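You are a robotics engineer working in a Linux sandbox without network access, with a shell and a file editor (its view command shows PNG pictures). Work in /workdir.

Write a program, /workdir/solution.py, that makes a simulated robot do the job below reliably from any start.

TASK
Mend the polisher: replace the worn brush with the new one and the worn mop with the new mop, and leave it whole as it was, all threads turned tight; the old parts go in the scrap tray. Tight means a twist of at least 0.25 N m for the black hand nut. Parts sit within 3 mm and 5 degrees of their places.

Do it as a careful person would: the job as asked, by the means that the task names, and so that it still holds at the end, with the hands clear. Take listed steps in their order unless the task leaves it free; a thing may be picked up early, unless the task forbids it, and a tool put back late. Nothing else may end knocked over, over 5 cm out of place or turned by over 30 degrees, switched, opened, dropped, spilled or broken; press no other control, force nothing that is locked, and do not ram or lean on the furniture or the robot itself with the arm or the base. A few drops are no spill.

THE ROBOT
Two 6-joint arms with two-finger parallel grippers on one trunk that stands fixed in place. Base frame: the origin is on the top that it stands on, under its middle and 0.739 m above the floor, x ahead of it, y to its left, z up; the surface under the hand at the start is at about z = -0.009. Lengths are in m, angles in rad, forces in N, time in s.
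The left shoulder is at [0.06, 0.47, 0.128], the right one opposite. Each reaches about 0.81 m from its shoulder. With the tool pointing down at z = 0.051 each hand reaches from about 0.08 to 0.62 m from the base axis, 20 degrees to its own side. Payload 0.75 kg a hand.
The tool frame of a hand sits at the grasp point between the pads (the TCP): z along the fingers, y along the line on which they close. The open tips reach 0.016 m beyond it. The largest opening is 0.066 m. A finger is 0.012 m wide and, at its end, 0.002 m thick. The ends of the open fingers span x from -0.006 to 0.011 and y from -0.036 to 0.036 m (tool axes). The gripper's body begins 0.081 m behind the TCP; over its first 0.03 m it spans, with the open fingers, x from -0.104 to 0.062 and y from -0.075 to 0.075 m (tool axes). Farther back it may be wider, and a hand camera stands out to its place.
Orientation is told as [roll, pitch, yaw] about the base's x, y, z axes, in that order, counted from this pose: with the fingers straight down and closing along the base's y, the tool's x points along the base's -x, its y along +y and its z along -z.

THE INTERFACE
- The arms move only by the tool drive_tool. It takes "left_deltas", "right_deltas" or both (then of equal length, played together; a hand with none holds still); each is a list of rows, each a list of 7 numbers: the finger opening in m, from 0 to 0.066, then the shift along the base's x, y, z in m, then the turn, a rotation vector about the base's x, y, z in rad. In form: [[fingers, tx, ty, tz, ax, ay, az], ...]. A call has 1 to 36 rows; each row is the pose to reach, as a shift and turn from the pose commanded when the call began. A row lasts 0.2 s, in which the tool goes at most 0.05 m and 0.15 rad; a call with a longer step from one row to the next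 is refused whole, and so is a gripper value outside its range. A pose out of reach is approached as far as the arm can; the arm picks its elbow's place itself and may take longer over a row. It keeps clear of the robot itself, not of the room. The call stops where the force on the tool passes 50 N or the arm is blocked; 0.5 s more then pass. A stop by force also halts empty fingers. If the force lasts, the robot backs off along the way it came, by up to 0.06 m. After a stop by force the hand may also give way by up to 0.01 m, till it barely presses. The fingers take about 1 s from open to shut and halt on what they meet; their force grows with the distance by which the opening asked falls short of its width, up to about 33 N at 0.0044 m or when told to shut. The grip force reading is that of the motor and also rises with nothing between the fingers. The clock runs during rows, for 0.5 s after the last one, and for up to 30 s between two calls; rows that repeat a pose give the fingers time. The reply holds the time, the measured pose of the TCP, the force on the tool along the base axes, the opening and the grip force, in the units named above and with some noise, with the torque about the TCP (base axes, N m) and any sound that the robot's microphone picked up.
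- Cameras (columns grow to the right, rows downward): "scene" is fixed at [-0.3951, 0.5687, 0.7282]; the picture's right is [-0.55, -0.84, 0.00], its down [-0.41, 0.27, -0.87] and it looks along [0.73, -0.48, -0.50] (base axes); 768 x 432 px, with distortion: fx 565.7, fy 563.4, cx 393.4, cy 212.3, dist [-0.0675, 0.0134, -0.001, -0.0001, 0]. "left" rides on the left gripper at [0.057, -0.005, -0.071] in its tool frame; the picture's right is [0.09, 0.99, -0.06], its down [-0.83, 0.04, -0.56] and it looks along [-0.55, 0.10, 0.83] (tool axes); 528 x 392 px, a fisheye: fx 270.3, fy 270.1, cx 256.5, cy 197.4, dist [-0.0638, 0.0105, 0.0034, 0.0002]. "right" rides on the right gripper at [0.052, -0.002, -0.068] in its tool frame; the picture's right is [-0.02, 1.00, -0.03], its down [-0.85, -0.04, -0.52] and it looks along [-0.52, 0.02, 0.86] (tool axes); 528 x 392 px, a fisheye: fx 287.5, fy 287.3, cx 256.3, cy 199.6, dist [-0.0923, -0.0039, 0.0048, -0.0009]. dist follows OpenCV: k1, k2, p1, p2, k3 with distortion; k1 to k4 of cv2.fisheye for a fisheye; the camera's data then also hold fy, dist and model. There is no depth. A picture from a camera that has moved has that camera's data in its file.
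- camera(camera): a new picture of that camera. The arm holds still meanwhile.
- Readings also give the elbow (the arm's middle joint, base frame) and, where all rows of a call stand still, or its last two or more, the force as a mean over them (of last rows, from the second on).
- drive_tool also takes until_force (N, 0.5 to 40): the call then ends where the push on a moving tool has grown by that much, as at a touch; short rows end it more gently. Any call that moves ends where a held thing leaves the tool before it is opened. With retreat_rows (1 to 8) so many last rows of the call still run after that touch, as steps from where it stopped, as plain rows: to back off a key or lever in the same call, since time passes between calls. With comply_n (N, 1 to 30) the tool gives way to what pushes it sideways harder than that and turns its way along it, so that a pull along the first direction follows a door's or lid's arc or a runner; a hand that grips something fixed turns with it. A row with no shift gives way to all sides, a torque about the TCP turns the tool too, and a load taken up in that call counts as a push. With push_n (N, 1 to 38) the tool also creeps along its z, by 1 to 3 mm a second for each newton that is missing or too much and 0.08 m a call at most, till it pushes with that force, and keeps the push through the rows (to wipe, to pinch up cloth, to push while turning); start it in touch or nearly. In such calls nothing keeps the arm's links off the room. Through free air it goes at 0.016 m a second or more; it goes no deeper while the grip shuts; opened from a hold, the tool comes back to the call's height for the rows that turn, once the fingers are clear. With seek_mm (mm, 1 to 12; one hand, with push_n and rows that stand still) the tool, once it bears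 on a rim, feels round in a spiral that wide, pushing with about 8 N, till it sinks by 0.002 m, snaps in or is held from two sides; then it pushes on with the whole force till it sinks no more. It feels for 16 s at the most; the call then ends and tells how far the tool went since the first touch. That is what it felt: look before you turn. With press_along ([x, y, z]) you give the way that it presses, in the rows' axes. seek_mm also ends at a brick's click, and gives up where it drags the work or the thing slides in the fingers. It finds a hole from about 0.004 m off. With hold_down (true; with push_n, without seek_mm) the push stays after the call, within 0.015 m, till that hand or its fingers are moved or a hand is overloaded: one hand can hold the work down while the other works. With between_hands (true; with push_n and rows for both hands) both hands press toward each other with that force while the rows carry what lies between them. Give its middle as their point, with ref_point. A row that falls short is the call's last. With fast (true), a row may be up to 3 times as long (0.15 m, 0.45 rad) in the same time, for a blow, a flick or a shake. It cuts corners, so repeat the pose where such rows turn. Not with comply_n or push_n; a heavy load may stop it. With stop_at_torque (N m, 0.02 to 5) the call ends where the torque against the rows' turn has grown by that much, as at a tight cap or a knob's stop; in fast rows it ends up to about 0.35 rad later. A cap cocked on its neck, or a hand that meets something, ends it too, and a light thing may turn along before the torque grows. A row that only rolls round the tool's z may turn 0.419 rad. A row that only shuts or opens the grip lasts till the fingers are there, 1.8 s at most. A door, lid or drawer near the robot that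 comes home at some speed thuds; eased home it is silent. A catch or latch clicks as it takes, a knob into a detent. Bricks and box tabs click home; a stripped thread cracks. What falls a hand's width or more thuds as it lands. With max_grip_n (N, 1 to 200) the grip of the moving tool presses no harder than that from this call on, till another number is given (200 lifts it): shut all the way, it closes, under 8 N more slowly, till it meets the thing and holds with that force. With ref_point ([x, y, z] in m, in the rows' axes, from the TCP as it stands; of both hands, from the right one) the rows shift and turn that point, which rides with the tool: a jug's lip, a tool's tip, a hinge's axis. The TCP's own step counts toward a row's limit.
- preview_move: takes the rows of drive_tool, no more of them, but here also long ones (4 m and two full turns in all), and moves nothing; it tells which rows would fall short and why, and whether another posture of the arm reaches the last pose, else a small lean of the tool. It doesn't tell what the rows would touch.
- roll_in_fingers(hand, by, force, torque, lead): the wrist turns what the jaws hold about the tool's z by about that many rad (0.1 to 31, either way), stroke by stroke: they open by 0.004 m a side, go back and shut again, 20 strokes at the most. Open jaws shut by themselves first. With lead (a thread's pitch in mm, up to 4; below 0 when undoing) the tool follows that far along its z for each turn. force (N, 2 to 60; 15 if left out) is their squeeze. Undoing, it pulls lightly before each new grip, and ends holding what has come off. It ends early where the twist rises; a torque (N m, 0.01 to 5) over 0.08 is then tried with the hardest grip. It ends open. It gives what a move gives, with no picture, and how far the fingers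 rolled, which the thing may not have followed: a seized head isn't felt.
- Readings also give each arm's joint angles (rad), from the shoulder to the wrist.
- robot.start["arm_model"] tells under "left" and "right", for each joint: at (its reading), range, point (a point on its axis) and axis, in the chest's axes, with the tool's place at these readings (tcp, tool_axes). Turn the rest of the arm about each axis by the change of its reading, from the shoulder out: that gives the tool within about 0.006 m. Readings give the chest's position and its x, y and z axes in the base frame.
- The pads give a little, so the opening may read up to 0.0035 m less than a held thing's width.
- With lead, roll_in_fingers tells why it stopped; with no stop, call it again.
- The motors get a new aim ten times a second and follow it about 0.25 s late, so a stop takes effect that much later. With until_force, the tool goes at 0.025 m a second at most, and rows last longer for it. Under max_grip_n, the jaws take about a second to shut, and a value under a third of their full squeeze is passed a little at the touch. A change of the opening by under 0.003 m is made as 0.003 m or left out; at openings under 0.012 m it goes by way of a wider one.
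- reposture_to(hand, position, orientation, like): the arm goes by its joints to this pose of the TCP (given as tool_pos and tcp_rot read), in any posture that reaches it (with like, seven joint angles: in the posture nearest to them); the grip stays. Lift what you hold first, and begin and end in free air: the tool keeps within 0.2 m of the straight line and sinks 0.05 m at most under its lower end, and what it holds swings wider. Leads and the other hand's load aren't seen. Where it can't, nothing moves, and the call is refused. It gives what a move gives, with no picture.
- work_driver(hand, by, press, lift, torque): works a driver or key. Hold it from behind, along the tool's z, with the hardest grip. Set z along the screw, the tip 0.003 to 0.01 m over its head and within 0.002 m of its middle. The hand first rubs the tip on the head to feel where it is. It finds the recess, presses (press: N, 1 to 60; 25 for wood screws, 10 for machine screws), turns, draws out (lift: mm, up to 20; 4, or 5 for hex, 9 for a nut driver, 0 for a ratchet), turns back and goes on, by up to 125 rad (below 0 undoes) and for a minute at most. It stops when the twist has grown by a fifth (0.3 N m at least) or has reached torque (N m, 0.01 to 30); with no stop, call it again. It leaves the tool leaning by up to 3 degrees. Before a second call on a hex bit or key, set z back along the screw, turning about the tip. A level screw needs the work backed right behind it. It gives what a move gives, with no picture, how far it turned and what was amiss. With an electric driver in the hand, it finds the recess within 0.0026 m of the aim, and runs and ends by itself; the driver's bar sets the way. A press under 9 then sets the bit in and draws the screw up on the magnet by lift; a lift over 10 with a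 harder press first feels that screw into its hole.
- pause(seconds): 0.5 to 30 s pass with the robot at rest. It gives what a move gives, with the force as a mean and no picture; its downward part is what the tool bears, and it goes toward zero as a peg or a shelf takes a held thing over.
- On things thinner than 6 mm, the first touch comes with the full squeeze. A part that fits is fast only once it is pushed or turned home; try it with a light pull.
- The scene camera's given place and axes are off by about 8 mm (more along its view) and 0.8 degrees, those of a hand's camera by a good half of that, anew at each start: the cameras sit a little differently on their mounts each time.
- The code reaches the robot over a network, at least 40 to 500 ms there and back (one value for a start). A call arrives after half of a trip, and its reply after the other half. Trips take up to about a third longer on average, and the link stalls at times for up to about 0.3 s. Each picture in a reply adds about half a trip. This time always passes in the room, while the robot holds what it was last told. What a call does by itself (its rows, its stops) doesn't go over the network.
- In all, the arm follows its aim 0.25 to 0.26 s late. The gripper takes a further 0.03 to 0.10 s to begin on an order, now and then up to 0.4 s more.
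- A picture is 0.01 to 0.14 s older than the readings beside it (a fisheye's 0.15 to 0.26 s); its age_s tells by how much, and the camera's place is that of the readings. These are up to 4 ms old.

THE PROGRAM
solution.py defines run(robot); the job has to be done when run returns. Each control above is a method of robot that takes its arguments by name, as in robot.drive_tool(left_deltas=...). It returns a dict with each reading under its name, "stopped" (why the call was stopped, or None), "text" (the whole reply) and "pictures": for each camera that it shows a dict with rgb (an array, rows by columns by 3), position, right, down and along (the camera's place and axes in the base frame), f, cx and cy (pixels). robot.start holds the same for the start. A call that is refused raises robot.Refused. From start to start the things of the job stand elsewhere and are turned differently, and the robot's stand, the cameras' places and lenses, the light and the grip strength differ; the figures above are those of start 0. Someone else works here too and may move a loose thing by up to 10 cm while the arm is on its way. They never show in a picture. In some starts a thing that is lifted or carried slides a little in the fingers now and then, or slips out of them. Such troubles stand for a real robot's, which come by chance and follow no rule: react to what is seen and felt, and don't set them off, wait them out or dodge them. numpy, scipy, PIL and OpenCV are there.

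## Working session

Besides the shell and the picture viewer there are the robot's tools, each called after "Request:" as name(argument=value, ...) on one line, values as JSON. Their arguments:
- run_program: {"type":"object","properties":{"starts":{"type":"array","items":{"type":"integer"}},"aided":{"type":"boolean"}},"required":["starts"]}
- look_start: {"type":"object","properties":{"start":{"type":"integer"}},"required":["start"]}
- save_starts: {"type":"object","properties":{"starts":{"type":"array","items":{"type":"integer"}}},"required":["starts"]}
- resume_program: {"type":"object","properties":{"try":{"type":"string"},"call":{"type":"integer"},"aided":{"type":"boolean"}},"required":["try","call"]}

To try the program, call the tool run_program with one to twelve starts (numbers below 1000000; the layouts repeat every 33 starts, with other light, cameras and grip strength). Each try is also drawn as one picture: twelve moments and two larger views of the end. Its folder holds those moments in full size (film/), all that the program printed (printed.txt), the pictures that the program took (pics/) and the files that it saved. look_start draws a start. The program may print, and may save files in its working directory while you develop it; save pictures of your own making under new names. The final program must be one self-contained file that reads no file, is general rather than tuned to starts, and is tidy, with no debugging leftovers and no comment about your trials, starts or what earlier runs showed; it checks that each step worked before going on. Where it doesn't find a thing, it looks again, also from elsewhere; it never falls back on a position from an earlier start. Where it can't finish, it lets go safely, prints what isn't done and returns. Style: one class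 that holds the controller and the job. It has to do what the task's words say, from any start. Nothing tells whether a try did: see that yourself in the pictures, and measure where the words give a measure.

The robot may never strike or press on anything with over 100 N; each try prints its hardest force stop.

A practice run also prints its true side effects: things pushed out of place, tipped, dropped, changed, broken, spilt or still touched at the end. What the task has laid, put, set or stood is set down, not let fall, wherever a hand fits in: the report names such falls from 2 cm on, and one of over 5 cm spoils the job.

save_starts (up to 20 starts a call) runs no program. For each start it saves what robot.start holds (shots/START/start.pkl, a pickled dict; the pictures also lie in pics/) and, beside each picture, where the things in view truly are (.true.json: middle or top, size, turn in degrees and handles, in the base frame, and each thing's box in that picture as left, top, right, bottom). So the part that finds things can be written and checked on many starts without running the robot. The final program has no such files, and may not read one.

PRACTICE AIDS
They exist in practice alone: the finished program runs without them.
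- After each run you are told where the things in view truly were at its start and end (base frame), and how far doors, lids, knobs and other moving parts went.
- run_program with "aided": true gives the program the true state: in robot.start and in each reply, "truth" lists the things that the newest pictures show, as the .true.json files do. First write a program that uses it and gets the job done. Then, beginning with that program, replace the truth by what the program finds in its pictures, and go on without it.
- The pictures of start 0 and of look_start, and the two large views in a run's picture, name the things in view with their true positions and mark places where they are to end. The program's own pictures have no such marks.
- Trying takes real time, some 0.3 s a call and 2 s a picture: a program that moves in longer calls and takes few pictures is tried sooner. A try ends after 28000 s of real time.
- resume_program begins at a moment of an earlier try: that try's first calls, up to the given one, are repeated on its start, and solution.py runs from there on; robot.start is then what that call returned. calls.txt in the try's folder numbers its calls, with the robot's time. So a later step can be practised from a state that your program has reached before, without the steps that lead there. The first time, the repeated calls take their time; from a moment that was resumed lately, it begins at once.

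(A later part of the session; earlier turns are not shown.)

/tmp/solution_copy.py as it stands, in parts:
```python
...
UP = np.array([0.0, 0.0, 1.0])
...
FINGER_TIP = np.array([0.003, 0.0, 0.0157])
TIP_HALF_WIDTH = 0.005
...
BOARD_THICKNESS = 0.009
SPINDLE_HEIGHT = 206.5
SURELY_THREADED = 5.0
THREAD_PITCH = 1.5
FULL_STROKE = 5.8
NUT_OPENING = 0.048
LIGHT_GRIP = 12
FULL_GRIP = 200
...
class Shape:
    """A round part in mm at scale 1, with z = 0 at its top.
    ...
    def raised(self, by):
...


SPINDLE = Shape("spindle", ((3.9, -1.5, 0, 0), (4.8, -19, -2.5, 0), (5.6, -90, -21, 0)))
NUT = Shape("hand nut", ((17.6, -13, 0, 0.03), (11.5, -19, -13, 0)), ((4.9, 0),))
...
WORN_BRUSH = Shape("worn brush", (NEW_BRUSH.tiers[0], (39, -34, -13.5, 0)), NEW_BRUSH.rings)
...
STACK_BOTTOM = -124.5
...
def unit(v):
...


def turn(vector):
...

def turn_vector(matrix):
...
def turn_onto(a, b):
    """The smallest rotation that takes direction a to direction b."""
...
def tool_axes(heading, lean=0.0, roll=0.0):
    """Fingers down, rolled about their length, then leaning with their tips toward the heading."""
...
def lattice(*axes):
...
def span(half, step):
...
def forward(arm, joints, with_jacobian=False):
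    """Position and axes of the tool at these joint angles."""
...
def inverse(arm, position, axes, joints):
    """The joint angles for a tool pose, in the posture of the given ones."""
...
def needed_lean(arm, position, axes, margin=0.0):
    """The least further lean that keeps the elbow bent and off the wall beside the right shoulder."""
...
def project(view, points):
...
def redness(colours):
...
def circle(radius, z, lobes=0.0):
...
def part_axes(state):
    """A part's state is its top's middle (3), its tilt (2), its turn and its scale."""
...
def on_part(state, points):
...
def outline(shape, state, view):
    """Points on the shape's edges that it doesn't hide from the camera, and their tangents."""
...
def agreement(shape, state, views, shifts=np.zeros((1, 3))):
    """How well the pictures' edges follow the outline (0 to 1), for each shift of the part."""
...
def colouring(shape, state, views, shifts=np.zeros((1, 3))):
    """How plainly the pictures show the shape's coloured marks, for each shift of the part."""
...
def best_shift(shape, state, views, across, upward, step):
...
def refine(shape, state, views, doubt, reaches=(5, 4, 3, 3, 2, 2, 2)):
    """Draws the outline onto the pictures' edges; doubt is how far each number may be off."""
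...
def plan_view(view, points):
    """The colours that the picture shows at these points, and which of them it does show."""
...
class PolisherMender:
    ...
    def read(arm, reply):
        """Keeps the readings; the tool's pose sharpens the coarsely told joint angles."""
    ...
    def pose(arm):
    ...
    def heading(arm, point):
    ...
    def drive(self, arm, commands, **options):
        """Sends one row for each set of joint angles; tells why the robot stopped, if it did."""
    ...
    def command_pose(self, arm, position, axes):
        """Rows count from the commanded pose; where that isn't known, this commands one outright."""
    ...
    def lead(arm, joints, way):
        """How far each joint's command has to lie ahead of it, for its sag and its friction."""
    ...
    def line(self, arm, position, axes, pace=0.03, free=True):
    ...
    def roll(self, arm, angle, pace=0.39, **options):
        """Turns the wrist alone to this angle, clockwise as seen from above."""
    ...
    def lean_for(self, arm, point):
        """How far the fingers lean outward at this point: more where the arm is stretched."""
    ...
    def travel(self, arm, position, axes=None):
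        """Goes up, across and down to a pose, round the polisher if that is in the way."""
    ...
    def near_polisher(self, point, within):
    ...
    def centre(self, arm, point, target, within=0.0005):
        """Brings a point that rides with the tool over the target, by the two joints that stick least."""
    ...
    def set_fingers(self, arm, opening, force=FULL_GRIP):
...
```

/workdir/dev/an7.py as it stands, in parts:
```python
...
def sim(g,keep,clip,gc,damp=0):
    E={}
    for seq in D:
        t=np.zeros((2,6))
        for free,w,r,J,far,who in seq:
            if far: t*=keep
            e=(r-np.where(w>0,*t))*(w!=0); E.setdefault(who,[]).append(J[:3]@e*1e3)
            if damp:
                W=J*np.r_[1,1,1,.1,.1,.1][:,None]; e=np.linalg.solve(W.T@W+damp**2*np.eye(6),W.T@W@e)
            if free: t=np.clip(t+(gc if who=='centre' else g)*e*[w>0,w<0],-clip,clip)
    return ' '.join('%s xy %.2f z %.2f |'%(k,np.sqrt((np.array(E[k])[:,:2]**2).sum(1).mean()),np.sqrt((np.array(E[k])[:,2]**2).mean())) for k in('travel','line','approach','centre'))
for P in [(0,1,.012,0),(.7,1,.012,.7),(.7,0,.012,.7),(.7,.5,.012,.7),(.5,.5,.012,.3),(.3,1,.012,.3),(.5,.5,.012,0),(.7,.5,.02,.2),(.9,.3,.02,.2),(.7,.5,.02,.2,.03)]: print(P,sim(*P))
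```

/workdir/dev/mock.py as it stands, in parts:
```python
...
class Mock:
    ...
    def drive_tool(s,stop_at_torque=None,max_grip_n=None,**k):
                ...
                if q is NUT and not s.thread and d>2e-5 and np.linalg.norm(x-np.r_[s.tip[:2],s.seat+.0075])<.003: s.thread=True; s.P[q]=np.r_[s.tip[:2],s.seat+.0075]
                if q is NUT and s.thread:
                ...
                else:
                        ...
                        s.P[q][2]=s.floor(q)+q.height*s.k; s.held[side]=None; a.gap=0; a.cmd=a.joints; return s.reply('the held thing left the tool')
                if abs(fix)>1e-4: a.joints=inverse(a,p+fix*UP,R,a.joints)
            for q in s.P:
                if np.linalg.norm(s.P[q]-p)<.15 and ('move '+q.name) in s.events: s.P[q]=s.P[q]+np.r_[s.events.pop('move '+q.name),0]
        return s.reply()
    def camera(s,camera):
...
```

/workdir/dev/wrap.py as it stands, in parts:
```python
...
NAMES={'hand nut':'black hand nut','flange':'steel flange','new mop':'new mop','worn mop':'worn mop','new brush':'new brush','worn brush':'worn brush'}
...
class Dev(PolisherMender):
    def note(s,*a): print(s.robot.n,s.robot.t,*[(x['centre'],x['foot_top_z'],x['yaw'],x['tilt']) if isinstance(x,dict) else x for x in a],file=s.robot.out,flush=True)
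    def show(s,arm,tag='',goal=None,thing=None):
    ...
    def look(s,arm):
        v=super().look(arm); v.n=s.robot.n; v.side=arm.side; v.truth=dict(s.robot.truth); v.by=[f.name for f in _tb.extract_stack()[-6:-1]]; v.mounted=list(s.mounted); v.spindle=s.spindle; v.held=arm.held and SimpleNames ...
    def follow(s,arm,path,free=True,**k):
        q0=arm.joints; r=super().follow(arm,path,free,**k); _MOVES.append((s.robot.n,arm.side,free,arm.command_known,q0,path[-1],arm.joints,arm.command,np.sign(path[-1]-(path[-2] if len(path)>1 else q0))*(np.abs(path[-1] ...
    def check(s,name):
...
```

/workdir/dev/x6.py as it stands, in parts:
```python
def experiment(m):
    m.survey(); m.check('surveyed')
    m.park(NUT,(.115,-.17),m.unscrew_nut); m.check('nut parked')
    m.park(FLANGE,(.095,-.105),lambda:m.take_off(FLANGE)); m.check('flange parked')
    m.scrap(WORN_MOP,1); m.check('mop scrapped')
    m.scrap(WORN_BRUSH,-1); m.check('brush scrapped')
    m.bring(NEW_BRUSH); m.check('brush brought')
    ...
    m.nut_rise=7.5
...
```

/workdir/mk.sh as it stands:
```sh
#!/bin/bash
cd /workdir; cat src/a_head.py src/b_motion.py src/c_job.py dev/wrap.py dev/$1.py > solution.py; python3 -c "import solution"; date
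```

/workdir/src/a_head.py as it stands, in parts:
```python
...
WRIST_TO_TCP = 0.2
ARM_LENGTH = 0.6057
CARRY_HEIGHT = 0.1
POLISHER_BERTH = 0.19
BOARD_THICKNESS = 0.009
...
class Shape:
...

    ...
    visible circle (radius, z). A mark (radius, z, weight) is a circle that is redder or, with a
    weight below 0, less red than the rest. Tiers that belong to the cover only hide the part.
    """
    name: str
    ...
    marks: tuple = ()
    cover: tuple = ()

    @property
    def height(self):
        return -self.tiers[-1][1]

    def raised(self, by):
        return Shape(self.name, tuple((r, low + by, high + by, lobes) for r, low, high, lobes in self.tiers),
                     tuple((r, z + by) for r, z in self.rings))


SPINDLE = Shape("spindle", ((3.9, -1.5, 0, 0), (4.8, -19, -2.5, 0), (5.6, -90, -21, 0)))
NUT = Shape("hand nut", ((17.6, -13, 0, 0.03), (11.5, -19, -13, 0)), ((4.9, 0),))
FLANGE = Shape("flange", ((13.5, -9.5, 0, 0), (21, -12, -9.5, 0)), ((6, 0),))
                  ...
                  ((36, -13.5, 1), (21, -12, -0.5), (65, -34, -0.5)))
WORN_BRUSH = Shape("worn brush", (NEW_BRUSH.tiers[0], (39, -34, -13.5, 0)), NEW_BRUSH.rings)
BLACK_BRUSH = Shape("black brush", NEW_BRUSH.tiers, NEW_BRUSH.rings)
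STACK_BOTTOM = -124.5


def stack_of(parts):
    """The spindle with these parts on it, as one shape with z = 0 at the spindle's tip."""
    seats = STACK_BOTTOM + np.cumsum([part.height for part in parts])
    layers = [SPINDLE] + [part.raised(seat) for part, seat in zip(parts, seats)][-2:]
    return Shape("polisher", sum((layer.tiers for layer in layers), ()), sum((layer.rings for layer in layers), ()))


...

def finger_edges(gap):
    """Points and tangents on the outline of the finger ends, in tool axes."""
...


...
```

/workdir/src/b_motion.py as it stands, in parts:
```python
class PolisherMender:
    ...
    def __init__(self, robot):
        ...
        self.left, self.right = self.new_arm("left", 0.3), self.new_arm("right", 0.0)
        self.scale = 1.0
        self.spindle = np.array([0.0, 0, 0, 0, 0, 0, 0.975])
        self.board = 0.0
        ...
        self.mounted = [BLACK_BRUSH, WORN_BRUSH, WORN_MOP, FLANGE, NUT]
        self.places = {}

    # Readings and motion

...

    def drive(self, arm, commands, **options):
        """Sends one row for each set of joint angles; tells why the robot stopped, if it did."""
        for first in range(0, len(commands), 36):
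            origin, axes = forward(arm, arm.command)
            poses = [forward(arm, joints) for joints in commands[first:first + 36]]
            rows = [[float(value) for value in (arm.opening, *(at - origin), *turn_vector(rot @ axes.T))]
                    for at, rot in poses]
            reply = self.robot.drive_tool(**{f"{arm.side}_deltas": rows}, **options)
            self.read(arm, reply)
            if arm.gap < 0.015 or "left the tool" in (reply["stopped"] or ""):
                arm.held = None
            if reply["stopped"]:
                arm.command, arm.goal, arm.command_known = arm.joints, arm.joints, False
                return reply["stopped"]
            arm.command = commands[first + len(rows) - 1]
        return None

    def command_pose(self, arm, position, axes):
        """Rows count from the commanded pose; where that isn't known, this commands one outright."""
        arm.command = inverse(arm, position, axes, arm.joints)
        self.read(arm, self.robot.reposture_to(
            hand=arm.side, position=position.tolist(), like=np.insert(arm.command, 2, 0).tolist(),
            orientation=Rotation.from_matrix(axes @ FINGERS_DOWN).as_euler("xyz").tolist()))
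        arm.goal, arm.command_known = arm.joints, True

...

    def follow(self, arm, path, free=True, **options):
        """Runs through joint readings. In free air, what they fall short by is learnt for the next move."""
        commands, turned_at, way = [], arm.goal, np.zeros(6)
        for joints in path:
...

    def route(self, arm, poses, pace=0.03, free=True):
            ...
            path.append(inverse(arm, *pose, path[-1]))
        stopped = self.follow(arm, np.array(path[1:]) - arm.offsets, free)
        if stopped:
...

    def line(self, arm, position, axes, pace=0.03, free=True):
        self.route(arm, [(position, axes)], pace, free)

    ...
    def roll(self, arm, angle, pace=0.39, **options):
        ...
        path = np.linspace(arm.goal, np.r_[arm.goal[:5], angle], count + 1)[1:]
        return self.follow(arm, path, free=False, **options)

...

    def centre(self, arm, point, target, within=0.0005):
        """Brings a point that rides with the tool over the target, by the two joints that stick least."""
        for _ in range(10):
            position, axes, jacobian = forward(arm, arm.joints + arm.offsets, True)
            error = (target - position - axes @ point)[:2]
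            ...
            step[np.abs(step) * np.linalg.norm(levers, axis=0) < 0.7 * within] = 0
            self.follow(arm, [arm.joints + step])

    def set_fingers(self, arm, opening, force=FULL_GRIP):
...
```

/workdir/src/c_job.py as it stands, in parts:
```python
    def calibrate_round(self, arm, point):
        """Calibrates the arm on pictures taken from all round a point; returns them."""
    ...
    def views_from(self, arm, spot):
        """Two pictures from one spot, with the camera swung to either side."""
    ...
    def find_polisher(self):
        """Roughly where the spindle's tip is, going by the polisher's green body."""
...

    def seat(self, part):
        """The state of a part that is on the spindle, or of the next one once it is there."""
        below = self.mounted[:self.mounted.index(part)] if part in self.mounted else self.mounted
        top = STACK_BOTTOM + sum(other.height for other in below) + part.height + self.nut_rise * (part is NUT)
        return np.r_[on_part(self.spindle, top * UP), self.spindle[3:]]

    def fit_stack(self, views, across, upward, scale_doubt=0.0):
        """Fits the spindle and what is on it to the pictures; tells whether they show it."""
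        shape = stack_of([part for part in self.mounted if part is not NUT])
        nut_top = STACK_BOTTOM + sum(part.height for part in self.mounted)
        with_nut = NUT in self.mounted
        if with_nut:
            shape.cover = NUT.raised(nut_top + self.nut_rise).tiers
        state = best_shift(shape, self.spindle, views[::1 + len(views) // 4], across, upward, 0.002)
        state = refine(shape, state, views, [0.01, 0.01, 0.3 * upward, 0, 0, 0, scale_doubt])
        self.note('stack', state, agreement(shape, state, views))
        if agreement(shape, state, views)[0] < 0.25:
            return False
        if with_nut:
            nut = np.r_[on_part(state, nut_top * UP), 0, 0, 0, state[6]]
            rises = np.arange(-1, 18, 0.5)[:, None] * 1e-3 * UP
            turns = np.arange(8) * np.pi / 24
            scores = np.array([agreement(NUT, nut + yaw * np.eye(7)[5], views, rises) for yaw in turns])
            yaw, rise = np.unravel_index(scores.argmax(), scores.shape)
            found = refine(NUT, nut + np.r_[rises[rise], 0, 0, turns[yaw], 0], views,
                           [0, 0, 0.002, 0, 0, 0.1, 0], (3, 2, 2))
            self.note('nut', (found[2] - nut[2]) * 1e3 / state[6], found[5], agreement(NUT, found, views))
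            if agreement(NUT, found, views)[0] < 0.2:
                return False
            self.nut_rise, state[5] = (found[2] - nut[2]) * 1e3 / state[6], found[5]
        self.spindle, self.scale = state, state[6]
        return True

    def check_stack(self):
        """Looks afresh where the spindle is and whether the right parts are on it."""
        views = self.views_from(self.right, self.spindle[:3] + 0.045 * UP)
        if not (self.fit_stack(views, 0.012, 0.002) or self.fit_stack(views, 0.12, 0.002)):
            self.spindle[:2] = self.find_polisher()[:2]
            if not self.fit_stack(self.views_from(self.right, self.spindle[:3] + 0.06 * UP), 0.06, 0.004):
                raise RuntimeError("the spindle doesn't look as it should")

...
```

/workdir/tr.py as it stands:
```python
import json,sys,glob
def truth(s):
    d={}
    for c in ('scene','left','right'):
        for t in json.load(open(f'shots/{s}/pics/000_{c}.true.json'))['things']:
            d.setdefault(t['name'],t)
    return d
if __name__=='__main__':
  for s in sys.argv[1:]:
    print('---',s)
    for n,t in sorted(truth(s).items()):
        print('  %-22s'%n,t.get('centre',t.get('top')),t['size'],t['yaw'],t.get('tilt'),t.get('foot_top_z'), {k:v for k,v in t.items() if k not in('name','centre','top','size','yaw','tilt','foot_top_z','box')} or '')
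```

```bash
cd /workdir && cp -r src /tmp/src_bak1 && python3 - <<'E'
import sys; sys.path.insert(0,'dev'); from ed import sub
# head
sub('a','''    weight below 0, less red than the rest. Tiers that belong to the cover only hide the part.
''','''    weight below 0, less red than the rest; together the marks are at least as red as the tint.
    Tiers that belong to the cover only hide the part.
''')
sub('a','    cover: tuple = ()\n','    tint: float = -0.3\n    cover: tuple = ()\n')
sub('a','NUT = Shape','''NUT = Shape("hand nut", ((17.6, -13, 0, 0.03), (11.5, -19, -13, 0)), ((4.9, 0),), ((11, 0, -1),))
FLANGE = Shape("flange", ((13.5, -9.5, 0, 0), (21, -12, -9.5, 0)), ((6, 0),), NUT.marks)
NEW_MOP = Shape("new mop", ((15.5, -11.6, 0, 0), (47.3, -30, -12, 0)), ((6, 0), (21.2, -11.6)),
                ((18.4, -11.6, 1), (34, -12, -1)), 0.25)
WORN_MOP = Shape("worn mop", (NEW_MOP.tiers[0], (41.8, -30, -12, 0)), NEW_MOP.rings, NEW_MOP.marks, 0.15)
NEW_BRUSH = Shape("new brush", ((15.5, -12, 0, 0), (45.8, -34, -13.5, 0)), ((6, 0), (26.9, -12)),
                  ((36, -13.5, 1), (21, -12, -0.5), (65, -34, -0.5)), 0.12)
''','WORN_BRUSH = ')
sub('a','ARM_LENGTH = 0.6057\n','ARM_LENGTH = 0.6057\nHAND_BODY = np.array([[-0.107, -0.078, -0.25], [0.068, 0.078, -0.075]])\n')
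sub('a','def finger_edges','''def fit_stack(parts, state, views, across, upward, scale_doubt=0.0):
    """Fits the spindle with these parts on it: how well they fit, its state and the nut's rise in mm."""
    shape, top = stack_of([part for part in parts if part is not NUT]), stack_top(parts)
    shape.cover = NUT.raised(top + 3).tiers * (NUT in parts)
    state = best_shift(shape, state, views[::1 + len(views) // 4], across, upward, 0.002)
    state = refine(shape, state, views, [0.01, 0.01, 0.3 * upward, 0, 0, 0, scale_doubt])
    fit = SimpleNamespace(parts=parts, state=state, score=agreement(shape, state, views)[0], rise=None)
    if NUT in parts:
        seated = np.r_[on_part(state, top * UP), 0, 0, 0, state[6]]
        rises, turns = np.arange(-2, 18, 0.5)[:, None] * 1e-3 * UP, np.arange(8) * np.pi / 24
        scores = np.array([agreement(NUT, seated + yaw * np.eye(7)[5], views, rises) for yaw in turns])
        yaw, rise = np.unravel_index(scores.argmax(), scores.shape)
        nut = refine(NUT, seated + np.r_[rises[rise], 0, 0, turns[yaw], 0], views,
                     [0, 0, 0.002, 0, 0, 0.1, 0], (3, 2, 2))
        fit.score *= agreement(NUT, nut, views)[0] > 0.3
        fit.rise, state[5] = 1e3 * (nut[2] - seated[2]) / state[6], nut[5]
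        fit.nut = agreement(NUT, nut, views)[0]  #D
    return fit


def finger_edges''')
sub('a','def stack_of(parts):','''def stack_top(parts):
    return STACK_BOTTOM + sum(part.height for part in parts)


def stack_of(parts):
    """The spindle with the upper two of these parts, as one shape with z = 0 at the spindle's tip."""
    layers = [SPINDLE] + [part.raised(stack_top(parts[:k + 1])) for k, part in enumerate(parts)][-2:]
''','    return Shape("polisher"')
# motion
sub('b','''        self.scale = 1.0
''','')
sub('b','    # Readings and motion','''    @property
    def scale(self):
        return self.spindle[6]

    def height(self, part):
        return 1e-3 * self.scale * part.height

    # Readings and motion''')
sub('b','    def drive(self','''    def drive(self, arm, commands, **options):
        """Sends one row for each set of joint angles; tells whether a torque stop ended them."""
        for first in range(0, len(commands), 36):
            origin, axes = forward(arm, arm.command)
            poses = [forward(arm, joints) for joints in commands[first:first + 36]]
            rows = [[float(value) for value in (arm.opening, *(at - origin), *turn_vector(rot @ axes.T))]
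                    for at, rot in poses]
            reply = self.robot.drive_tool(**{f"{arm.side}_deltas": rows}, **options)
            self.read(arm, reply)
            arm.command, stopped = commands[first + len(rows) - 1], reply["stopped"] or ""
            if stopped:
                arm.command, arm.goal, arm.command_known = arm.joints, arm.joints, False
            if arm.held and (arm.gap < 0.015 or "left the tool" in stopped):
                part, arm.held = arm.held.part, None
                self.places[part] = np.r_[self.pose(arm)[0][:2], self.board]
                raise RuntimeError(f"the {part.name} slipped out of the fingers")
            if stopped and "stop_at_torque" not in options:
                raise RuntimeError(stopped)
            if stopped:
                return True
        return False

''','    def command_pose')
sub('b','    def follow(self','''    def follow(self, arm, path, learn=0.0, **options):
        """Runs through joint readings. In free air, a part of what they fall short by is learnt."""
''','        commands, turned_at')
sub('b','''        if free:
            learnt = 0.7 *''','''        if learn:
            learnt = learn *''')
sub('b','        stopped = self.follow(arm, np.array(path[1:])','''        self.follow(arm, np.array(path[1:]) - arm.offsets, 0.3 * free)

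''','    def line(')
sub('b','self.follow(arm, path, free=False, **options)','self.follow(arm, path, **options)')
sub('b','''        for _ in range(10):
            position, axes, jacobian''','''        arm.goal, trims = arm.joints, arm.trims
        for _ in range(10):
            position, axes, jacobian''')
sub('b','            self.follow(arm, [arm.joints + step])\n','            self.follow(arm, [arm.joints + step], 0.8)\n        arm.trims = trims\n')
sub('b','within=0.0005','within')
s=open('src/c_job.py').read()
keep=s[:s.index('    def seat(self')]
open('src/c_job.py','w').write(keep+'''    def seat(self, part):
        """The state of a part that is on the spindle, or of the next one once it is there."""
        below = self.mounted[:self.mounted.index(part)] if part in self.mounted else self.mounted
        top = stack_top(below + [part]) + self.nut_rise * (part is NUT)
        return np.r_[on_part(self.spindle, top * UP), self.spindle[3:]]

    def adopt(self, *fits):
        """Takes the best of these fits of the stack for true; tells whether it is good enough for that."""
        fit = max(fits, key=lambda other: other.score)
        self.note('stack', fit.state[[0, 1, 2, 6]], [(len(f.parts), round(float(f.score), 2), round(float(getattr(f, 'nut', 0)), 2)) for f in fits], 'rise', fit.rise)  #D
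        if fit.score > 0.25:
            self.mounted, self.spindle = fit.parts, fit.state
            self.nut_rise = self.nut_rise if fit.rise is None else fit.rise
        return fit.score > 0.25

    def on_spindle(self, part):
        """Looks afresh where the spindle is, and tells whether this part is the top one on it."""
        below = [other for other in self.mounted if other is not part]
        for above, across in [(0.045, 0.012), (0.06, 0.12), (0.06, 0.06)]:
            views = self.views_from(self.right, self.spindle[:3] + above * UP)
            if self.adopt(*(fit_stack(parts, self.spindle, views, across, 0.002) for parts in (below, below + [part]))):
                if across < 0.02:
                    return part in self.mounted
                return self.on_spindle_again(part)
            self.spindle[:2] = self.find_polisher()[:2]
        raise RuntimeError("the spindle doesn't look as it should")

    def survey(self):
        for arm in (self.left, self.right):
            self.command_pose(arm, *self.rest_pose(arm))
        self.spindle[:3] = self.find_polisher()
        views = self.calibrate_round(self.right, self.spindle[:3])
        if not self.adopt(fit_stack(self.mounted, self.spindle, views, 0.05, 0.026, 0.03)):
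            raise RuntimeError("the polisher's spindle isn't to be seen")
        self.board = self.spindle[2] - 1e-3 * self.scale * SPINDLE_HEIGHT
        self.rest(self.right)
        self.calibrate_round(self.left, np.array([0.33, 0.22, 0.2]))
        self.rest(self.left)

    def rest_pose(self, arm):
        spot = np.array([0.28, 0.78 * arm.shoulder[1], 0.3])
        return spot, tool_axes(self.heading(arm, spot))

    def rest(self, arm):
        self.travel(arm, *self.rest_pose(arm))

    def fit_lying(self, part, views, near, across):
        """The state of a part that lies upright near a point, if the pictures show it there."""
        state = np.r_[near[:2], self.board + self.height(part), 0, 0, 0, self.scale]
        state = best_shift(part, state, views, across, 0.009, 0.003)
        tilts = [(0, 0)] + [0.17 * np.array([np.cos(way), np.sin(way)]) for way in np.arange(6) * np.pi / 3]
        fits = [best_shift(part, np.r_[state[:3], tilt, 0, self.scale], views, 0.003, 0.003, 0.0015) for tilt in tilts]
        state = max(fits, key=lambda fit: agreement(part, fit, views)[0])
        state = refine(part, state, views, [0.005, 0.005, 0.005, 0.1, 0.1, 0.5, 0])
        self.note('lying', part.name, state[:5], agreement(part, state, views), colouring(part, state, views), self.robot.truth.get(NAMES[part.name]))  #D
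        if colouring(part, state, views)[0] > part.tint and agreement(part, state, views)[0] > 0.3:
            return state
        return None

    def find_lying(self, arm, part):
        """Looks for a part on the table: where it was last, or else from higher up; then from close by."""
        side = np.sign(arm.shoulder[1])
        lookouts = [np.array([x, side * y, 0.25]) for x, y in [(0.27, 0.31), (0.18, 0.17), (0.33, 0.38), (0.35, 0.24)]]
        for lookout in [None] * self.reaches(arm, self.places.get(part)) + lookouts:
            if lookout is None:
                state = self.places[part]
            else:
                state = self.fit_lying(part, self.views_from(arm, lookout), lookout + [0.06, -0.06 * side, 0], 0.27)
            for _ in range(3):
                if not self.reaches(arm, state):
                    break
                outward = state[:2] - self.spindle[:2]
                spot = self.spindle[:2] + outward * max(1, 0.14 / np.linalg.norm(outward))
                near, views = state, self.views_from(arm, np.r_[spot, self.board + 0.06 + self.height(part)])
                state = self.fit_lying(part, views, near, 0.025)
                if state is not None:
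                    self.places[part] = state[:3] - self.height(part) * UP
                    return state
                state = self.fit_lying(part, views, near, 0.13)
        return None

    def reaches(self, arm, point):
        """Whether a point on the table is known, near enough for this arm and not behind the polisher."""
        if point is None or self.near_polisher(point, 0.08):
            return False
        way, to_spindle = point[:2] - arm.shoulder[:2], self.spindle[:2] - arm.shoulder[:2]
        behind = self.near_polisher(arm.shoulder[:2] + way * min(1, to_spindle @ way / (way @ way)), 0.07)
        return bool(np.linalg.norm(way) < 0.63 and not behind)

    def fit_tray(self, views):
        """Finds the red tray's middle and the direction of its length; tells whether the pictures show it."""
        ground = lattice(0.33 + span(0.33, 0.003), -0.33 + span(0.3, 0.003), [self.board + 0.025])[:, :, 0]
        red, other = False, False
        for view in views:
            colours, shown = plan_view(view, ground)
            red, other = red | shown & (redness(colours) > 0.7), other | shown
        evidence, window, fits = np.where(red, 1.0, -1.0 * other), lattice(*[span(0.15, 0.003)] * 2), []
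        for angle in np.radians(np.arange(-90, 90, 3)):
            along = np.array([np.cos(angle), np.sin(angle)])
            inside = np.all(np.abs(window @ [along * [1, -1], along[::-1]]) < TRAY_SIZE / 2, axis=2)
            score = cv2.filter2D(evidence, -1, inside / inside.sum(), borderType=cv2.BORDER_CONSTANT)
            if self.tray:
                off = np.linalg.norm(ground[..., :2] - self.tray[0], axis=2) + 0.1 * np.linalg.norm(along - self.tray[1])
                score -= 3 * np.minimum(off, 0.01) + 0.1 * off
            fits.append((score.max(), ground.reshape(-1, 3)[score.argmax(), :2], along))
        score, *tray = max(fits, key=lambda fit: fit[0])
        self.note('tray', score, tray, self.robot.truth.get('scrap tray')); cv2.imwrite(f'tray{self.robot.n}.png', (evidence * 127 + 127).astype(np.uint8))  #D
        found = score > (0.1 if self.right.held else 0.5)
        self.tray = tray if found else self.tray
        return found

    def find_tray(self):
        for spot in ([0.29, -0.34, 0.27], [0.35, -0.32, 0.3], [0.25, -0.28, 0.32]):
            if self.fit_tray(self.views_from(self.right, np.array(spot))):
                return
        raise RuntimeError("the scrap tray isn't to be seen")

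    def tray_spot(self, part):
        """Each worn part has one half of the tray."""
        middle, along = self.tray
        return np.r_[middle + (0.052 if part is WORN_MOP else -0.052) * along, self.board + 0.004]

    def free_spot(self, arm, wish, radius):
        """The spot nearest to the wished one with bare table all round it."""
        views = self.views_from(arm, np.r_[np.add(wish, [0.03, 0]), 0.18])
        ground = lattice(0.11 + span(0.13, 0.002), wish[1] + span(0.17, 0.002), [self.board - 0.005])[:, :, 0]
        seen, taken = False, False
        for view in views:
            colours, shown = plan_view(view, ground)
            shade = np.log(cv2.medianBlur(colours, 3) + 6)
            shade = shade - np.median(shade[shown & (np.abs(ground[..., 0] - 0.09) < 0.04)], 0)
            unlike = (np.ptp(shade, axis=2) > 0.17) | (shade.mean(2) < -1)
            seen, taken = seen | shown, taken | shown & unlike
        bare = cv2.medianBlur((seen & ~taken).astype(np.uint8), 3)
        room = 0.002 * cv2.distanceTransform(np.pad(bare, 1), cv2.DIST_L2, 5)[1:-1, 1:-1] - radius
        off = np.linalg.norm(ground[..., :2] - wish, axis=2)
        best = (np.minimum(room, 0.025) - 0.1 * off - (off > 0.08)).argmax()
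        self.note('spot', ground.reshape(-1, 3)[best], room.flat[best]); cv2.imwrite(f'bare{self.robot.n}.png', np.hstack([np.dstack([bare * 255] * 3), colours[..., ::-1].clip(0, 255)]).astype(np.uint8))  #D
        if room.flat[best] < 0:
            raise RuntimeError("there is no free place on the table")
        return np.r_[ground.reshape(-1, 3)[best, :2], self.board - BOARD_THICKNESS]

    # Handling parts

    def grip_pose(self, part, state, heading, lean):
        """The tool's pose with the fingers round a part's top tier, as deep as they go."""
        axis = part_axes(state)[:, 2]
        axes = turn_onto(UP, axis) @ tool_axes(heading, lean)
        waist = -0.5e-3 * self.scale * part.tiers[0][1]
        depth = self.height(NUT) - 0.002 if part is NUT else 2 * waist
        beyond = (depth - waist - TIP_HALF_WIDTH * abs(np.sin(lean))) / np.cos(lean)
        return state[:3] - waist * axis - axes @ (FINGER_TIP - beyond * UP), axes

    def hits_stack(self, position, axes):
        """Whether the hand's body would meet the spindle or the discs on it."""
        discs = circle(NEW_MOP.tiers[1][0], stack_top(self.mounted[:3]) - 12)[0]
        points = (on_part(self.spindle, np.r_[discs, np.outer(np.arange(0, -90, -10), UP)]) - position) @ axes
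        return np.any(np.all((HAND_BODY[0] < points) & (points < HAND_BODY[1]), axis=1))

    def reach_down(self, arm, position, axes, point, within, above=0.018):
        """Comes down to just above a pose, keeping one point of the tool over its place there."""
        riding = axes.T @ (point - position)
        self.travel(arm, position + (above + 0.012) * UP, axes)
        self.line(arm, position + above * UP, axes, 0.006)
        self.centre(arm, riding, point, 2 * within)
        self.shift(arm, (position[2] + 0.003 - self.pose(arm)[0][2]) * UP, 0.005)
        self.centre(arm, riding, point, within)

    def grasp(self, arm, part, state, lean):
        poses = [self.grip_pose(part, state, self.heading(arm, state) + swing, lean)
                 for swing in sorted(span(2.4, 0.3), key=abs)]
        position, axes = min(poses, key=lambda pose: self.hits_stack(*pose))
        if self.hits_stack(position, axes):
            raise RuntimeError(f"the {part.name} lies too near the polisher")
        width = 2e-3 * self.scale * part.tiers[0][0]
        arm.opening = width + (0.009 if part is FLANGE else 0.014)
        self.reach_down(arm, position, axes, state[:3], 0.001)
        for _ in range(3):
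            too_high = self.pose(arm)[0][2] - position[2]
            if too_high > 0.0007:
                self.shift(arm, -min(too_high + 0.0005, 0.004) * UP)
        self.show(arm, 'grasp', (position, axes), NAMES[part.name])  #D
        if self.pose(arm)[0][2] > position[2] + 0.004:
            raise RuntimeError(f"the fingers don't get down round the {part.name}")
        self.set_fingers(arm, 0)
        if abs(arm.gap + 0.002 - width) > 0.0035:
            raise RuntimeError(f"the fingers didn't get the {part.name}")
        self.hold(arm, part, state)

    def hold(self, arm, part, state):
        """Notes where in the hand a part is: its top, and its axes with y along the fingers' closing."""
        position, axes = self.pose(arm)
        axis = unit(axes.T @ part_axes(state)[:, 2] * [1, 0, 1])
        arm.held = SimpleNamespace(part=part, top=axes.T @ (state[:3] - position) * [1, 0, 1],
                                   axes=np.c_[np.cross([0, 1, 0], axis), [0, 1, 0], axis])

    def check_grip(self, arm):
        """Looks how the held part sits in the fingers now; returns the picture with the part left out."""
        held, view = arm.held, self.look(arm)
        close = SimpleNamespace(**{**vars(view), "eye": held.axes.T @ (arm.camera.eye - held.top),
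                                   "axes": held.axes.T @ arm.camera.axes})
        shifts = lattice(span(0.005, 0.0005), [0], span(0.012, 0.0005)).reshape(-1, 3)
        states = [np.r_[0, 0, 0, 0, tilt, np.pi / 6 * turned, self.scale]
                  for tilt in span(0.2, 0.1) for turned in range(1 + (held.part is NUT))]
        scores = np.array([agreement(held.part, state, [close], shifts) - 0.1 * abs(state[4]) for state in states])
        state, shift = np.unravel_index(scores.argmax(), scores.shape)
        state = refine(held.part, states[state] + np.r_[shifts[shift], np.zeros(4)], [close],
                       [0.002, 0.0003, 0.003, 0.005, 0.05, 0.3, 0], (3, 3, 2, 2, 2))
        self.note('inhand', held.part.name, (state[:6] * 1e3).round(1), agreement(held.part, state, [close]), self.robot.truth.get(NAMES[held.part.name]))  #D
        if agreement(held.part, state, [close])[0] < 0.2:
            raise RuntimeError(f"the {held.part.name} doesn't sit right in the fingers")
        held.top, held.axes = held.top + held.axes @ state[:3], held.axes @ turn([state[3], state[4], 0])
        rim = project(close, on_part(state, 1.1 * outline(held.part, state, close)[0]))
        cv2.fillConvexPoly(view.clear, cv2.convexHull(rim.astype(np.int32)), 0)
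        return view

    def foot(self, arm):
        """The middle of the held part's underside, in tool axes."""
        return arm.held.top - self.height(arm.held.part) * arm.held.axes[:, 2]

    def foot_level(self, arm):
        position, axes = self.pose(arm)
        return position[2] + axes[2] @ self.foot(arm)

    def upright_pose(self, arm, foot):
        """The tool's pose at which the held part stands upright on this point."""
        for swing in np.arange(0, 2, 0.25):
            axes = turn((self.heading(arm, foot) + swing) * UP) @ arm.held.axes.T
            position = foot - axes @ self.foot(arm)
            if needed_lean(arm, position + 0.04 * UP, axes, 0.004) >= 0:
                break
        return position, axes

    def lower(self, arm, level):
        """Lowers the held part till it bears on something; tells how far above the level that is."""
        first = above = self.foot_level(arm) - level
        halts = 0
        while above > -0.015 and halts < (1 if above < 0.002 else 2):
            step = 0.004 if first - above < 0.025 else np.clip(above, 0.004, 0.01)
            self.shift(arm, -step * UP, 0.004)
            before, above = above, self.foot_level(arm) - level
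            halts = halts + 1 if before - above < 0.35 * step else 0
            self.show(arm, f'lower {above * 1e3:.1f} {((self.pose(arm)[0] + self.pose(arm)[1] @ self.foot(arm) - self.spindle[:3])[:2] * 1e3).round(1)}', None, NAMES[arm.held.part.name])  #D
        return above

    def draw_up(self, arm, level):
        """Lifts the held part straight up till its foot is at this level."""
        position, axes = self.pose(arm)
        way = max(level - self.foot_level(arm), 0.008)
        arm.goal = arm.joints
        for lift in np.linspace(0.008, way, int(way / 0.03) + 2):
            self.line(arm, position + lift * UP, axes, 0.008, free=False)
            self.show(arm, 'up', (position + lift * UP, axes), NAMES[arm.held.part.name])  #D
            if self.pose(arm)[0][2] < position[2] + lift - 0.012:
                raise RuntimeError(f"the {arm.held.part.name} sticks on the spindle")

    def let_go(self, arm):
        """Stops pressing, opens the fingers a little and draws the hand straight up into the clear."""
        arm.goal = arm.joints
        self.drive(arm, [arm.joints + self.lead(arm, arm.joints, np.array([0, -0.5, -0.5, 0, 0, 0]))])
        self.set_fingers(arm, max(arm.gap, 0.025) + 0.014)
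        position, axes = self.pose(arm)
        clear = self.spindle[2] + 0.045 if self.near_polisher(position, 0.06) else self.board + 0.07
        self.line(arm, np.maximum(position + 0.01 * UP, [-1, -1, clear]), axes, 0.015)

    def set_down(self, arm, spot):
        """Carries the held part to a spot and lowers it till it stands."""
        part = arm.held.part
        self.travel(arm, *self.upright_pose(arm, spot + 0.02 * UP))
        self.line(arm, *self.upright_pose(arm, spot + 0.007 * UP), 0.007)
        self.lower(arm, spot[2])
        self.places[part] = spot
        self.let_go(arm)

    def lift(self, arm, part, state, lean):
        """Grasps a lying part and looks, just above the table, whether it sits well."""
        self.grasp(arm, part, state, lean)
        self.shift(arm, 0.012 * UP)
        self.check_grip(arm)

    def hand_over(self, part):
        """The left hand fetches a part and stands it where the right hand reaches it."""
        arm = self.left
        self.rest(self.right)
        spot = self.free_spot(arm, HANDOVER, 1e-3 * self.scale * part.tiers[1][0])
        state = self.find_lying(arm, part)
        if state is None:
            raise RuntimeError(f"the {part.name} isn't to be seen lying upright")
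        self.lift(arm, part, state, self.lean_for(arm, state[:3]))
        self.set_down(arm, spot)
        self.rest(arm)
        self.check('handed')  #D

    def pick_up(self, part):
        """Takes a lying part into the right hand, with the lean that it needs over the spindle."""
        arm = self.right
        state = self.find_lying(arm, part) if self.reaches(arm, self.places.get(part)) else None
        if state is None:
            self.hand_over(part)
            self.on_spindle(part)
            state = self.find_lying(arm, part)
        if state is None:
            raise RuntimeError(f"the {part.name} isn't where the left hand stood it")
        self.lift(arm, part, state, self.spindle_lean(part))

    def spindle_lean(self, part):
        return self.lean_for(self.right, self.spindle[:3] + (self.height(part) + 0.022) * UP)

    def slide_on(self, part):
        """Slides the held part over the spindle's tip and down to its seat."""
        arm, tip = self.right, self.spindle[:3]
        seat = self.seat(part)[2] - self.height(part)
        self.travel(arm, *self.upright_pose(arm, tip + 0.022 * UP))
        self.check('over spindle')  #D
        for aside in [(0, 0), (0, 0), (1, 0), (-1, 0), (0, 1), (0, -1)]:
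            self.check_grip(arm)
            aim = tip + 0.0012 * np.r_[aside, 0]
            self.reach_down(arm, *self.upright_pose(arm, aim), aim, 0.0005 if part is NUT else 0.0007, 0.008)
            above = self.lower(arm, seat)
            if -0.008 < above < (0.002 if part is NUT else 0.005):
                self.mounted = self.mounted + [part]
                return self.let_go(arm)
            self.draw_up(arm, tip[2] + 0.02)
        raise RuntimeError(f"the {part.name} doesn't go down the spindle")

    # The nut

    def over_nut(self):
        """Puts the open fingers round the nut; tells how long a stroke they can make without cocking it."""
        arm = self.right
        head, lean = on_part(self.seat(NUT), -6.5 * UP), self.lean_for(arm, self.spindle[:3] + 0.012 * UP)
        axes = tool_axes(self.heading(arm, head), lean)
        arm.opening = NUT_OPENING
        self.reach_down(arm, head - 0.003 * axes[:, 2], axes, head, 0.001)
        return min(2.4, 0.22 / max(lean, 0.01))

    def face_nut(self):
        """Looks how high the nut stands, follows it there and centres the wrist's axis on it."""
        arm = self.right
        self.roll(arm, 0)
        if not self.adopt(fit_stack(self.mounted, self.spindle, [self.look(arm)], 0.006, 0)):
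            raise RuntimeError("the nut isn't on the spindle")
        head = on_part(self.seat(NUT), -6.5 * UP)
        arm.goal = arm.joints
        too_low = head[2] + 0.006 - self.pose(arm)[0][2]
        if abs(too_low) > 0.003:
            self.shift(arm, too_low * UP)
        position, axes = self.pose(arm)
        self.centre(arm, (head - position) @ axes[:, 2] * UP, head, 0.001)

    def twist(self):
        """The clockwise torque with which the right wrist bears on the nut."""
        return -self.right.torque @ forward(self.right, self.right.joints)[1][:, 2]

    def stroke(self, length, force, push=0.0, **options):
        """Turns the nut clockwise by about this angle and lets go of it; tells whether it met a stop."""
        arm = self.right
        self.roll(arm, -length / 2)
        self.set_fingers(arm, 0, force)
        if push:
            self.shift(arm, -push * UP)
        stopped = self.roll(arm, length / 2, **options)
        self.show(arm, f'stroke {length:.2f} twist {self.twist():.2f} q6 {arm.joints[5]:.2f} rise {self.nut_rise:.1f}', None, 'black hand nut')  #D
        self.set_fingers(arm, NUT_OPENING)
        if stopped:
            self.command_pose(arm, *forward(arm, arm.joints + self.lead(arm, arm.joints, np.zeros(6))))
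        return stopped

    def unscrew_nut(self):
        """Undoes the nut, trying now and then whether it lifts off; ends holding it."""
        arm = self.right
        short = self.over_nut()
        self.face_nut()
        self.stroke(-min(short, 1.0), FULL_GRIP, pace=0.15)
        for _ in range(50):
            self.face_nut()
            threaded = 2 * np.pi * (SURELY_THREADED - self.nut_rise) / THREAD_PITCH
            if threaded < -np.pi:
                self.set_fingers(arm, 0)
                self.hold(arm, NUT, self.seat(NUT))
                pose, arm.goal = self.pose(arm), arm.joints
                if self.shift(arm, 0.006 * UP, 0.003) < 0.0035:
                    return
                self.line(arm, *pose, free=False)
                self.set_fingers(arm, NUT_OPENING)
            self.stroke(-np.clip(threaded, short, FULL_STROKE), LIGHT_GRIP)
        raise RuntimeError("the nut doesn't come off")

    def screw_nut(self):
        short = self.over_nut()
        self.face_nut()
        caught = max(self.nut_rise - 1.2, SURELY_THREADED)
        self.check('at nut')  #D
        for _ in range(30):
            if self.nut_rise > caught:
                self.stroke(short, LIGHT_GRIP, 0.002)
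            elif self.stroke(FULL_STROKE, LIGHT_GRIP, stop_at_torque=0.15):
                break
            self.face_nut()
        self.check('run down')  #D

    def tighten_nut(self):
        arm = self.right
        self.face_nut()
        self.roll(arm, -0.4)
        self.set_fingers(arm, 0)
        for _ in range(40):
            self.roll(arm, arm.goal[5] + 0.02)
            self.show(arm, f'tighten twist {self.twist():.2f} q6 {arm.joints[5]:.3f} lag {arm.command[5] - arm.joints[5]:.3f}', None, 'black hand nut')  #D
            if abs(self.twist()) > 0.5:
                break
        self.let_go(arm)

    # The job

    def remove(self, part):
        """Takes the top part off the spindle: a worn one into the tray, another one to the table."""
        arm = self.right
        if part in PARKING:
            spot = self.free_spot(arm, PARKING[part], 0.025)
        else:
            self.find_tray()
            spot = self.tray_spot(part)
        if self.on_spindle(part):
            self.places[part] = spot
            if part is NUT:
                self.unscrew_nut()
            else:
                self.grasp(arm, part, self.seat(part), self.spindle_lean(part))
            self.draw_up(arm, self.spindle[2] + 0.014)
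            self.mounted = self.mounted[:-1]
        else:
            self.pick_up(part)
        if part not in PARKING:
            self.travel(arm, *self.upright_pose(arm, spot + 0.07 * UP))
            if not self.fit_tray([self.check_grip(arm)]):
                raise RuntimeError("the scrap tray has gone")
            spot = self.tray_spot(part)
        self.set_down(arm, spot)
        state = self.find_lying(arm, part)
        if state is None or np.linalg.norm(state[:2] - spot[:2]) > 0.025:
            raise RuntimeError(f"the {part.name} doesn't lie where it was put")

    def mount(self, part):
        """Puts a part on the spindle."""
        if part not in self.mounted:
            self.pick_up(part)
            self.slide_on(part)
        if not self.on_spindle(part):
            raise RuntimeError(f"the {part.name} isn't on the spindle")
''')
sub('c','        for above, across in [(0.045','''        for across in (0.012, 0.12, 0.012, 0.06, 0.012):
            views = self.views_from(self.right, self.spindle[:3] + 0.045 * UP)
            found = self.adopt(*(fit_stack(parts, self.spindle, views, across, 0.002)
                                 for parts in (below, below + [part])))
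            if found and across < 0.02:
                return part in self.mounted
            if not found and across > 0.1:
                self.spindle[:2] = self.find_polisher()[:2]
''','        raise RuntimeError("the spindle doesn')
sub('b','        self.places = {}\n','        self.places = {}\n        self.tray = None\n')
sub('a','STACK_BOTTOM = -124.5\n','STACK_BOTTOM = -124.5\nTRAY_SIZE = np.array([0.25, 0.13])\nPARKING = {NUT: (0.115, -0.17), FLANGE: (0.095, -0.105)}\nHANDOVER = (0.11, 0.02)\n')
sub('dev/wrap.py','def follow(s,arm,path,free=True,**k)','def follow(s,arm,path,free=0,**k)')
open('dev/x6.py','w').write('''def experiment(m):
    m.survey(); m.check('surveyed')
    for p in (NUT,FLANGE,WORN_MOP,WORN_BRUSH): m.remove(p); m.check('removed '+p.name)
    for p in (NEW_BRUSH,NEW_MOP,FLANGE,NUT): m.mount(p); m.check('mounted '+p.name)
    m.screw_nut(); m.tighten_nut(); m.rest(m.right)
''')
sub('dev/mock.py',"                if abs(fix)>1e-4: a.joints=inverse(a,p+fix*UP,R,a.joints)","""                if abs(fix)>1e-4:
                    try: a.joints=inverse(a,p+fix*UP,R,a.joints)
                    except RuntimeError: a.joints=old""")
E
./mk.sh x6; python3 dev/mock.py 17 27 2>&1 | tail -12; grep -E "tray|stack.*\), \(" /tmp/mock/notes.txt | cut -c1-200
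```

```text
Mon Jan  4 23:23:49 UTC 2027
Traceback (most recent call last):
  File "/workdir/solution.py", line 1187, in run
    try: experiment(m)
         ~~~~~~~~~~^^^
  File "/workdir/solution.py", line 1194, in experiment
    for p in (NUT,FLANGE,WORN_MOP,WORN_BRUSH): m.remove(p); m.check('removed '+p.name)
                                               ~~~~~~~~^^^
  File "/workdir/solution.py", line 1132, in remove
    raise RuntimeError("the scrap tray has gone")
RuntimeError: the scrap tray has gone
17 t 340 pics 55 elbow -0.509 on: ['worn brush'] rise -205.2 cpu 9
27 t 800 pics 109 elbow -0.513 on: ['flange', 'hand nut', 'new brush', 'new mop'] rise 0.0 cpu 26
58 70.1 stack [ 0.303  -0.014   0.219   1.0266] [(4, 0.45, 0.0), (5, 0.86, 0.92)] rise -0.026125715978418635
167 223.7 stack [ 0.303  -0.014   0.219   1.0266] [(3, 0.45, 0.0), (4, 0.66, 0.0)] rise None
195 261.4 tray 0.8974502661810032 [array([ 0.27 , -0.309]), array([1., 0.])] None
201 269.0 stack [ 0.303  -0.014   0.219   1.0266] [(2, 0.51, 0.0), (3, 0.78, 0.0)] rise None
212 286.1 tray 0.14037545530961057 [array([ 0.27 , -0.309]), array([1., 0.])] None
232 307.9 tray 0.6206220229756235 [array([ 0.27 , -0.309]), array([1., 0.])] None
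238 315.5 stack [ 0.303  -0.014   0.219   1.0266] [(1, 0.51, 0.0), (2, 0.77, 0.0)] rise None
250 335.3 tray 0.1454188848416924 [array([ 0.27 , -0.309]), array([1., 0.])] None
305 409.0 stack [ 0.303  -0.014   0.219   1.0266] [(1, 0.77, 0.0), (2, 0.52, 0.0)] rise None
347 462.7 stack [ 0.303  -0.014   0.219   1.0266] [(1, 0.49, 0.0), (2, 0.78, 0.0)] rise None
388 521.8 stack [ 0.303  -0.014   0.219   1.0266] [(2, 0.79, 0.0), (3, 0.49, 0.0)] rise None
427 570.0 stack [ 0.303  -0.014   0.219   1.0266] [(2, 0.48, 0.0), (3, 0.76, 0.0)] rise None
463 613.9 stack [ 0.303  -0.014   0.219   1.0266] [(3, 0.47, 0.0), (4, 0.7, 0.0)] rise None
494 651.9 stack [ 0.303  -0.014   0.219   1.0266] [(4, 0.37, 0.0), (5, 0.93, 0.92)] rise 7.310851581753528
```

```bash
cd /workdir && python3 - <<'E'
import sys; sys.path.insert(0,'dev'); from ed import sub
sub('c','np.where(red, 1.0, -1.0 * other)','np.where(red, 1.0, -0.4 * other)')
sub('c','        found = score > (0.1 if self.right.held else 0.5)\n','        found = score > least\n')
sub('c','def fit_tray(self, views):','def fit_tray(self, views, least=0.55):')
sub('c','''            self.travel(arm, *self.upright_pose(arm, spot + 0.07 * UP))
''','''            spot = self.carry_to_tray(part)
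''','        self.set_down(arm, spot)\n        state')
sub('c','    def lift(self','''    def carry_to_tray(self, part):
        """Carries a worn part over its spot in the tray, following the tray if that was moved."""
        arm, views = self.right, []
        for _ in range(3):
            spot = self.tray_spot(part)
            self.travel(arm, *self.upright_pose(arm, spot + 0.1 * UP))
            views.append(self.check_grip(arm))
            self.fit_tray(views, 0.0)
            if np.linalg.norm(self.tray_spot(part) - spot) < 0.008:
                break
        return spot

    def lift(self''')
E
./mk.sh x6; python3 dev/mock.py 17 2>&1 | tail -12; grep -E "tray" /tmp/mock/notes.txt | cut -c1-200; (nohup python3 dev/mock.py $(seq 0 32) > /tmp/mockall.txt 2>&1 &)
```

```text
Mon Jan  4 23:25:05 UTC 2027
17 t 877 pics 118 elbow -0.509 on: ['flange', 'hand nut', 'new brush', 'new mop'] rise 0.0 cpu 30
247 315.4 tray 0.9265023539185819 [array([ 0.354, -0.309]), array([0.9945, 0.1045])] None
264 340.3 tray 0.06103572417612849 [array([ 0.354, -0.309]), array([0.9945, 0.1045])] None
284 362.9 tray 0.7291608972583771 [array([ 0.354, -0.309]), array([0.9945, 0.1045])] None
302 390.3 tray 0.09354749376903904 [array([ 0.354, -0.309]), array([0.9945, 0.1045])] None
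```

Request:
run_program(starts=[6,22], aided=true)

```text
start 6: the program ran to its end; ended at 882 s after 650 calls; force stops 0; side effects: none; picture: runs/018_start6/film.png
truly, at the start (base frame, m): black disc brush middle [0.317, -0.058, 0.096], turned -91.0 degrees; new brush middle [0.27, 0.15, 0.016], turned 8.0 degrees; new mop middle [0.285, 0.412, 0.006], turned -17.0 degrees; steel flange middle [0.317, -0.058, 0.18], turned -91.0 degrees; black hand nut middle [0.317, -0.058, 0.195], turned 66.0 degrees; worn brush middle [0.317, -0.058, 0.129], turned -91.0 degrees; worn mop middle [0.317, -0.058, 0.16], turned -91.0 degrees; scrap top [0.316, -0.313, 0.004], turned 89.0 degrees; shoe polisher middle [0.317, -0.058, 0.1], turned -91.0 degrees; polisher work board middle [0.304, -0.038, -0.004], turned -90.0 degrees; scrap tray middle [0.316, -0.313, 0.015], turned 89.0 degrees; polisher leaflet middle [0.566, 0.221, 0.124], turned -91.0 degrees
truly, at the end (base frame, m): black disc brush middle [0.316, -0.055, 0.096], turned -93.0 degrees; new brush middle [0.315, -0.055, 0.129], turned -49.0 degrees; new mop middle [0.315, -0.056, 0.159], turned -115.0 degrees; steel flange middle [0.315, -0.055, 0.18], turned -97.0 degrees; black hand nut middle [0.315, -0.055, 0.195], turned -86.0 degrees; worn brush middle [0.265, -0.311, 0.021], turned -112.0 degrees; worn mop middle [0.372, -0.312, 0.019], turned -122.0 degrees; scrap top [0.317, -0.312, 0.004], turned 89.0 degrees; scrap tray middle [0.317, -0.312, 0.015], turned 89.0 degrees; polisher leaflet middle [0.566, 0.221, 0.124], turned -91.0 degrees; shoe polisher middle [0.315, -0.055, 0.1], turned -93.0 degrees

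start 22: the program ran to its end; ended at 648 s after 436 calls; force stops 0; side effects: none; picture: runs/018_start22/film.png
truly, at the start (base frame, m): black disc brush middle [0.337, -0.038, 0.101], turned -99.0 degrees; new brush middle [0.236, 0.143, 0.019], turned -165.0 degrees; new mop middle [0.252, 0.279, 0.017], turned 114.0 degrees; steel flange middle [0.337, -0.038, 0.189], turned -99.0 degrees; black hand nut middle [0.337, -0.038, 0.204], turned -99.0 degrees; worn brush middle [0.337, -0.038, 0.136], turned -99.0 degrees; worn mop middle [0.337, -0.038, 0.168], turned -99.0 degrees; scrap top [0.302, -0.333, 0.006], turned 88.0 degrees; shoe polisher middle [0.337, -0.038, 0.106], turned -99.0 degrees; polisher work board middle [0.315, -0.029, -0.002], turned -92.0 degrees; scrap tray middle [0.302, -0.333, 0.016], turned 88.0 degrees; polisher leaflet middle [0.585, 0.279, 0.126], turned -94.0 degrees
truly, at the end (base frame, m): black disc brush middle [0.337, -0.038, 0.101], turned -99.0 degrees; new brush middle [0.337, -0.038, 0.136], turned 137.0 degrees; new mop middle [0.123, 0.007, 0.008], turned 72.0 degrees; steel flange middle [0.077, -0.098, -0.001], turned -71.0 degrees; black hand nut middle [0.102, -0.166, 0.003], turned -14.0 degrees; worn mop middle [0.355, -0.335, 0.021], turned -133.0 degrees; shoe polisher middle [0.337, -0.038, 0.106], turned -99.0 degrees; polisher work board middle [0.315, -0.029, -0.002], turned -92.0 degrees; polisher leaflet middle [0.585, 0.279, 0.126], turned -94.0 degrees; scrap tray middle [0.303, -0.332, 0.016], turned 88.0 degrees
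Traceback (most recent call last):
  File "solution.py", line 1188, in follow
    q0=arm.joints; r=super().follow(arm,path,free,**k); _MOVES.append((s.robot.n,arm.side,free,arm.command_known,q0,path[-1],arm.joints,arm.command,np.sign(path[-1]-(path[-2] if len(path)>1 else q0))*(np.abs(path[-1]-(path[-3] if len(path)>2 else q0))>.008),arm.trims)); return r
                     ~~~~~~~~~~~~~~^^^^^^^^^^^^^^^^^^^
  File "solution.py", line 519, in follow
    stopped = self.drive(arm, commands + commands[-1:], **options)
  File "solution.py", line 488, in drive
    raise RuntimeError(f"the {part.name} slipped out of the fingers")
RuntimeError: the new mop slipped out of the fingers
```

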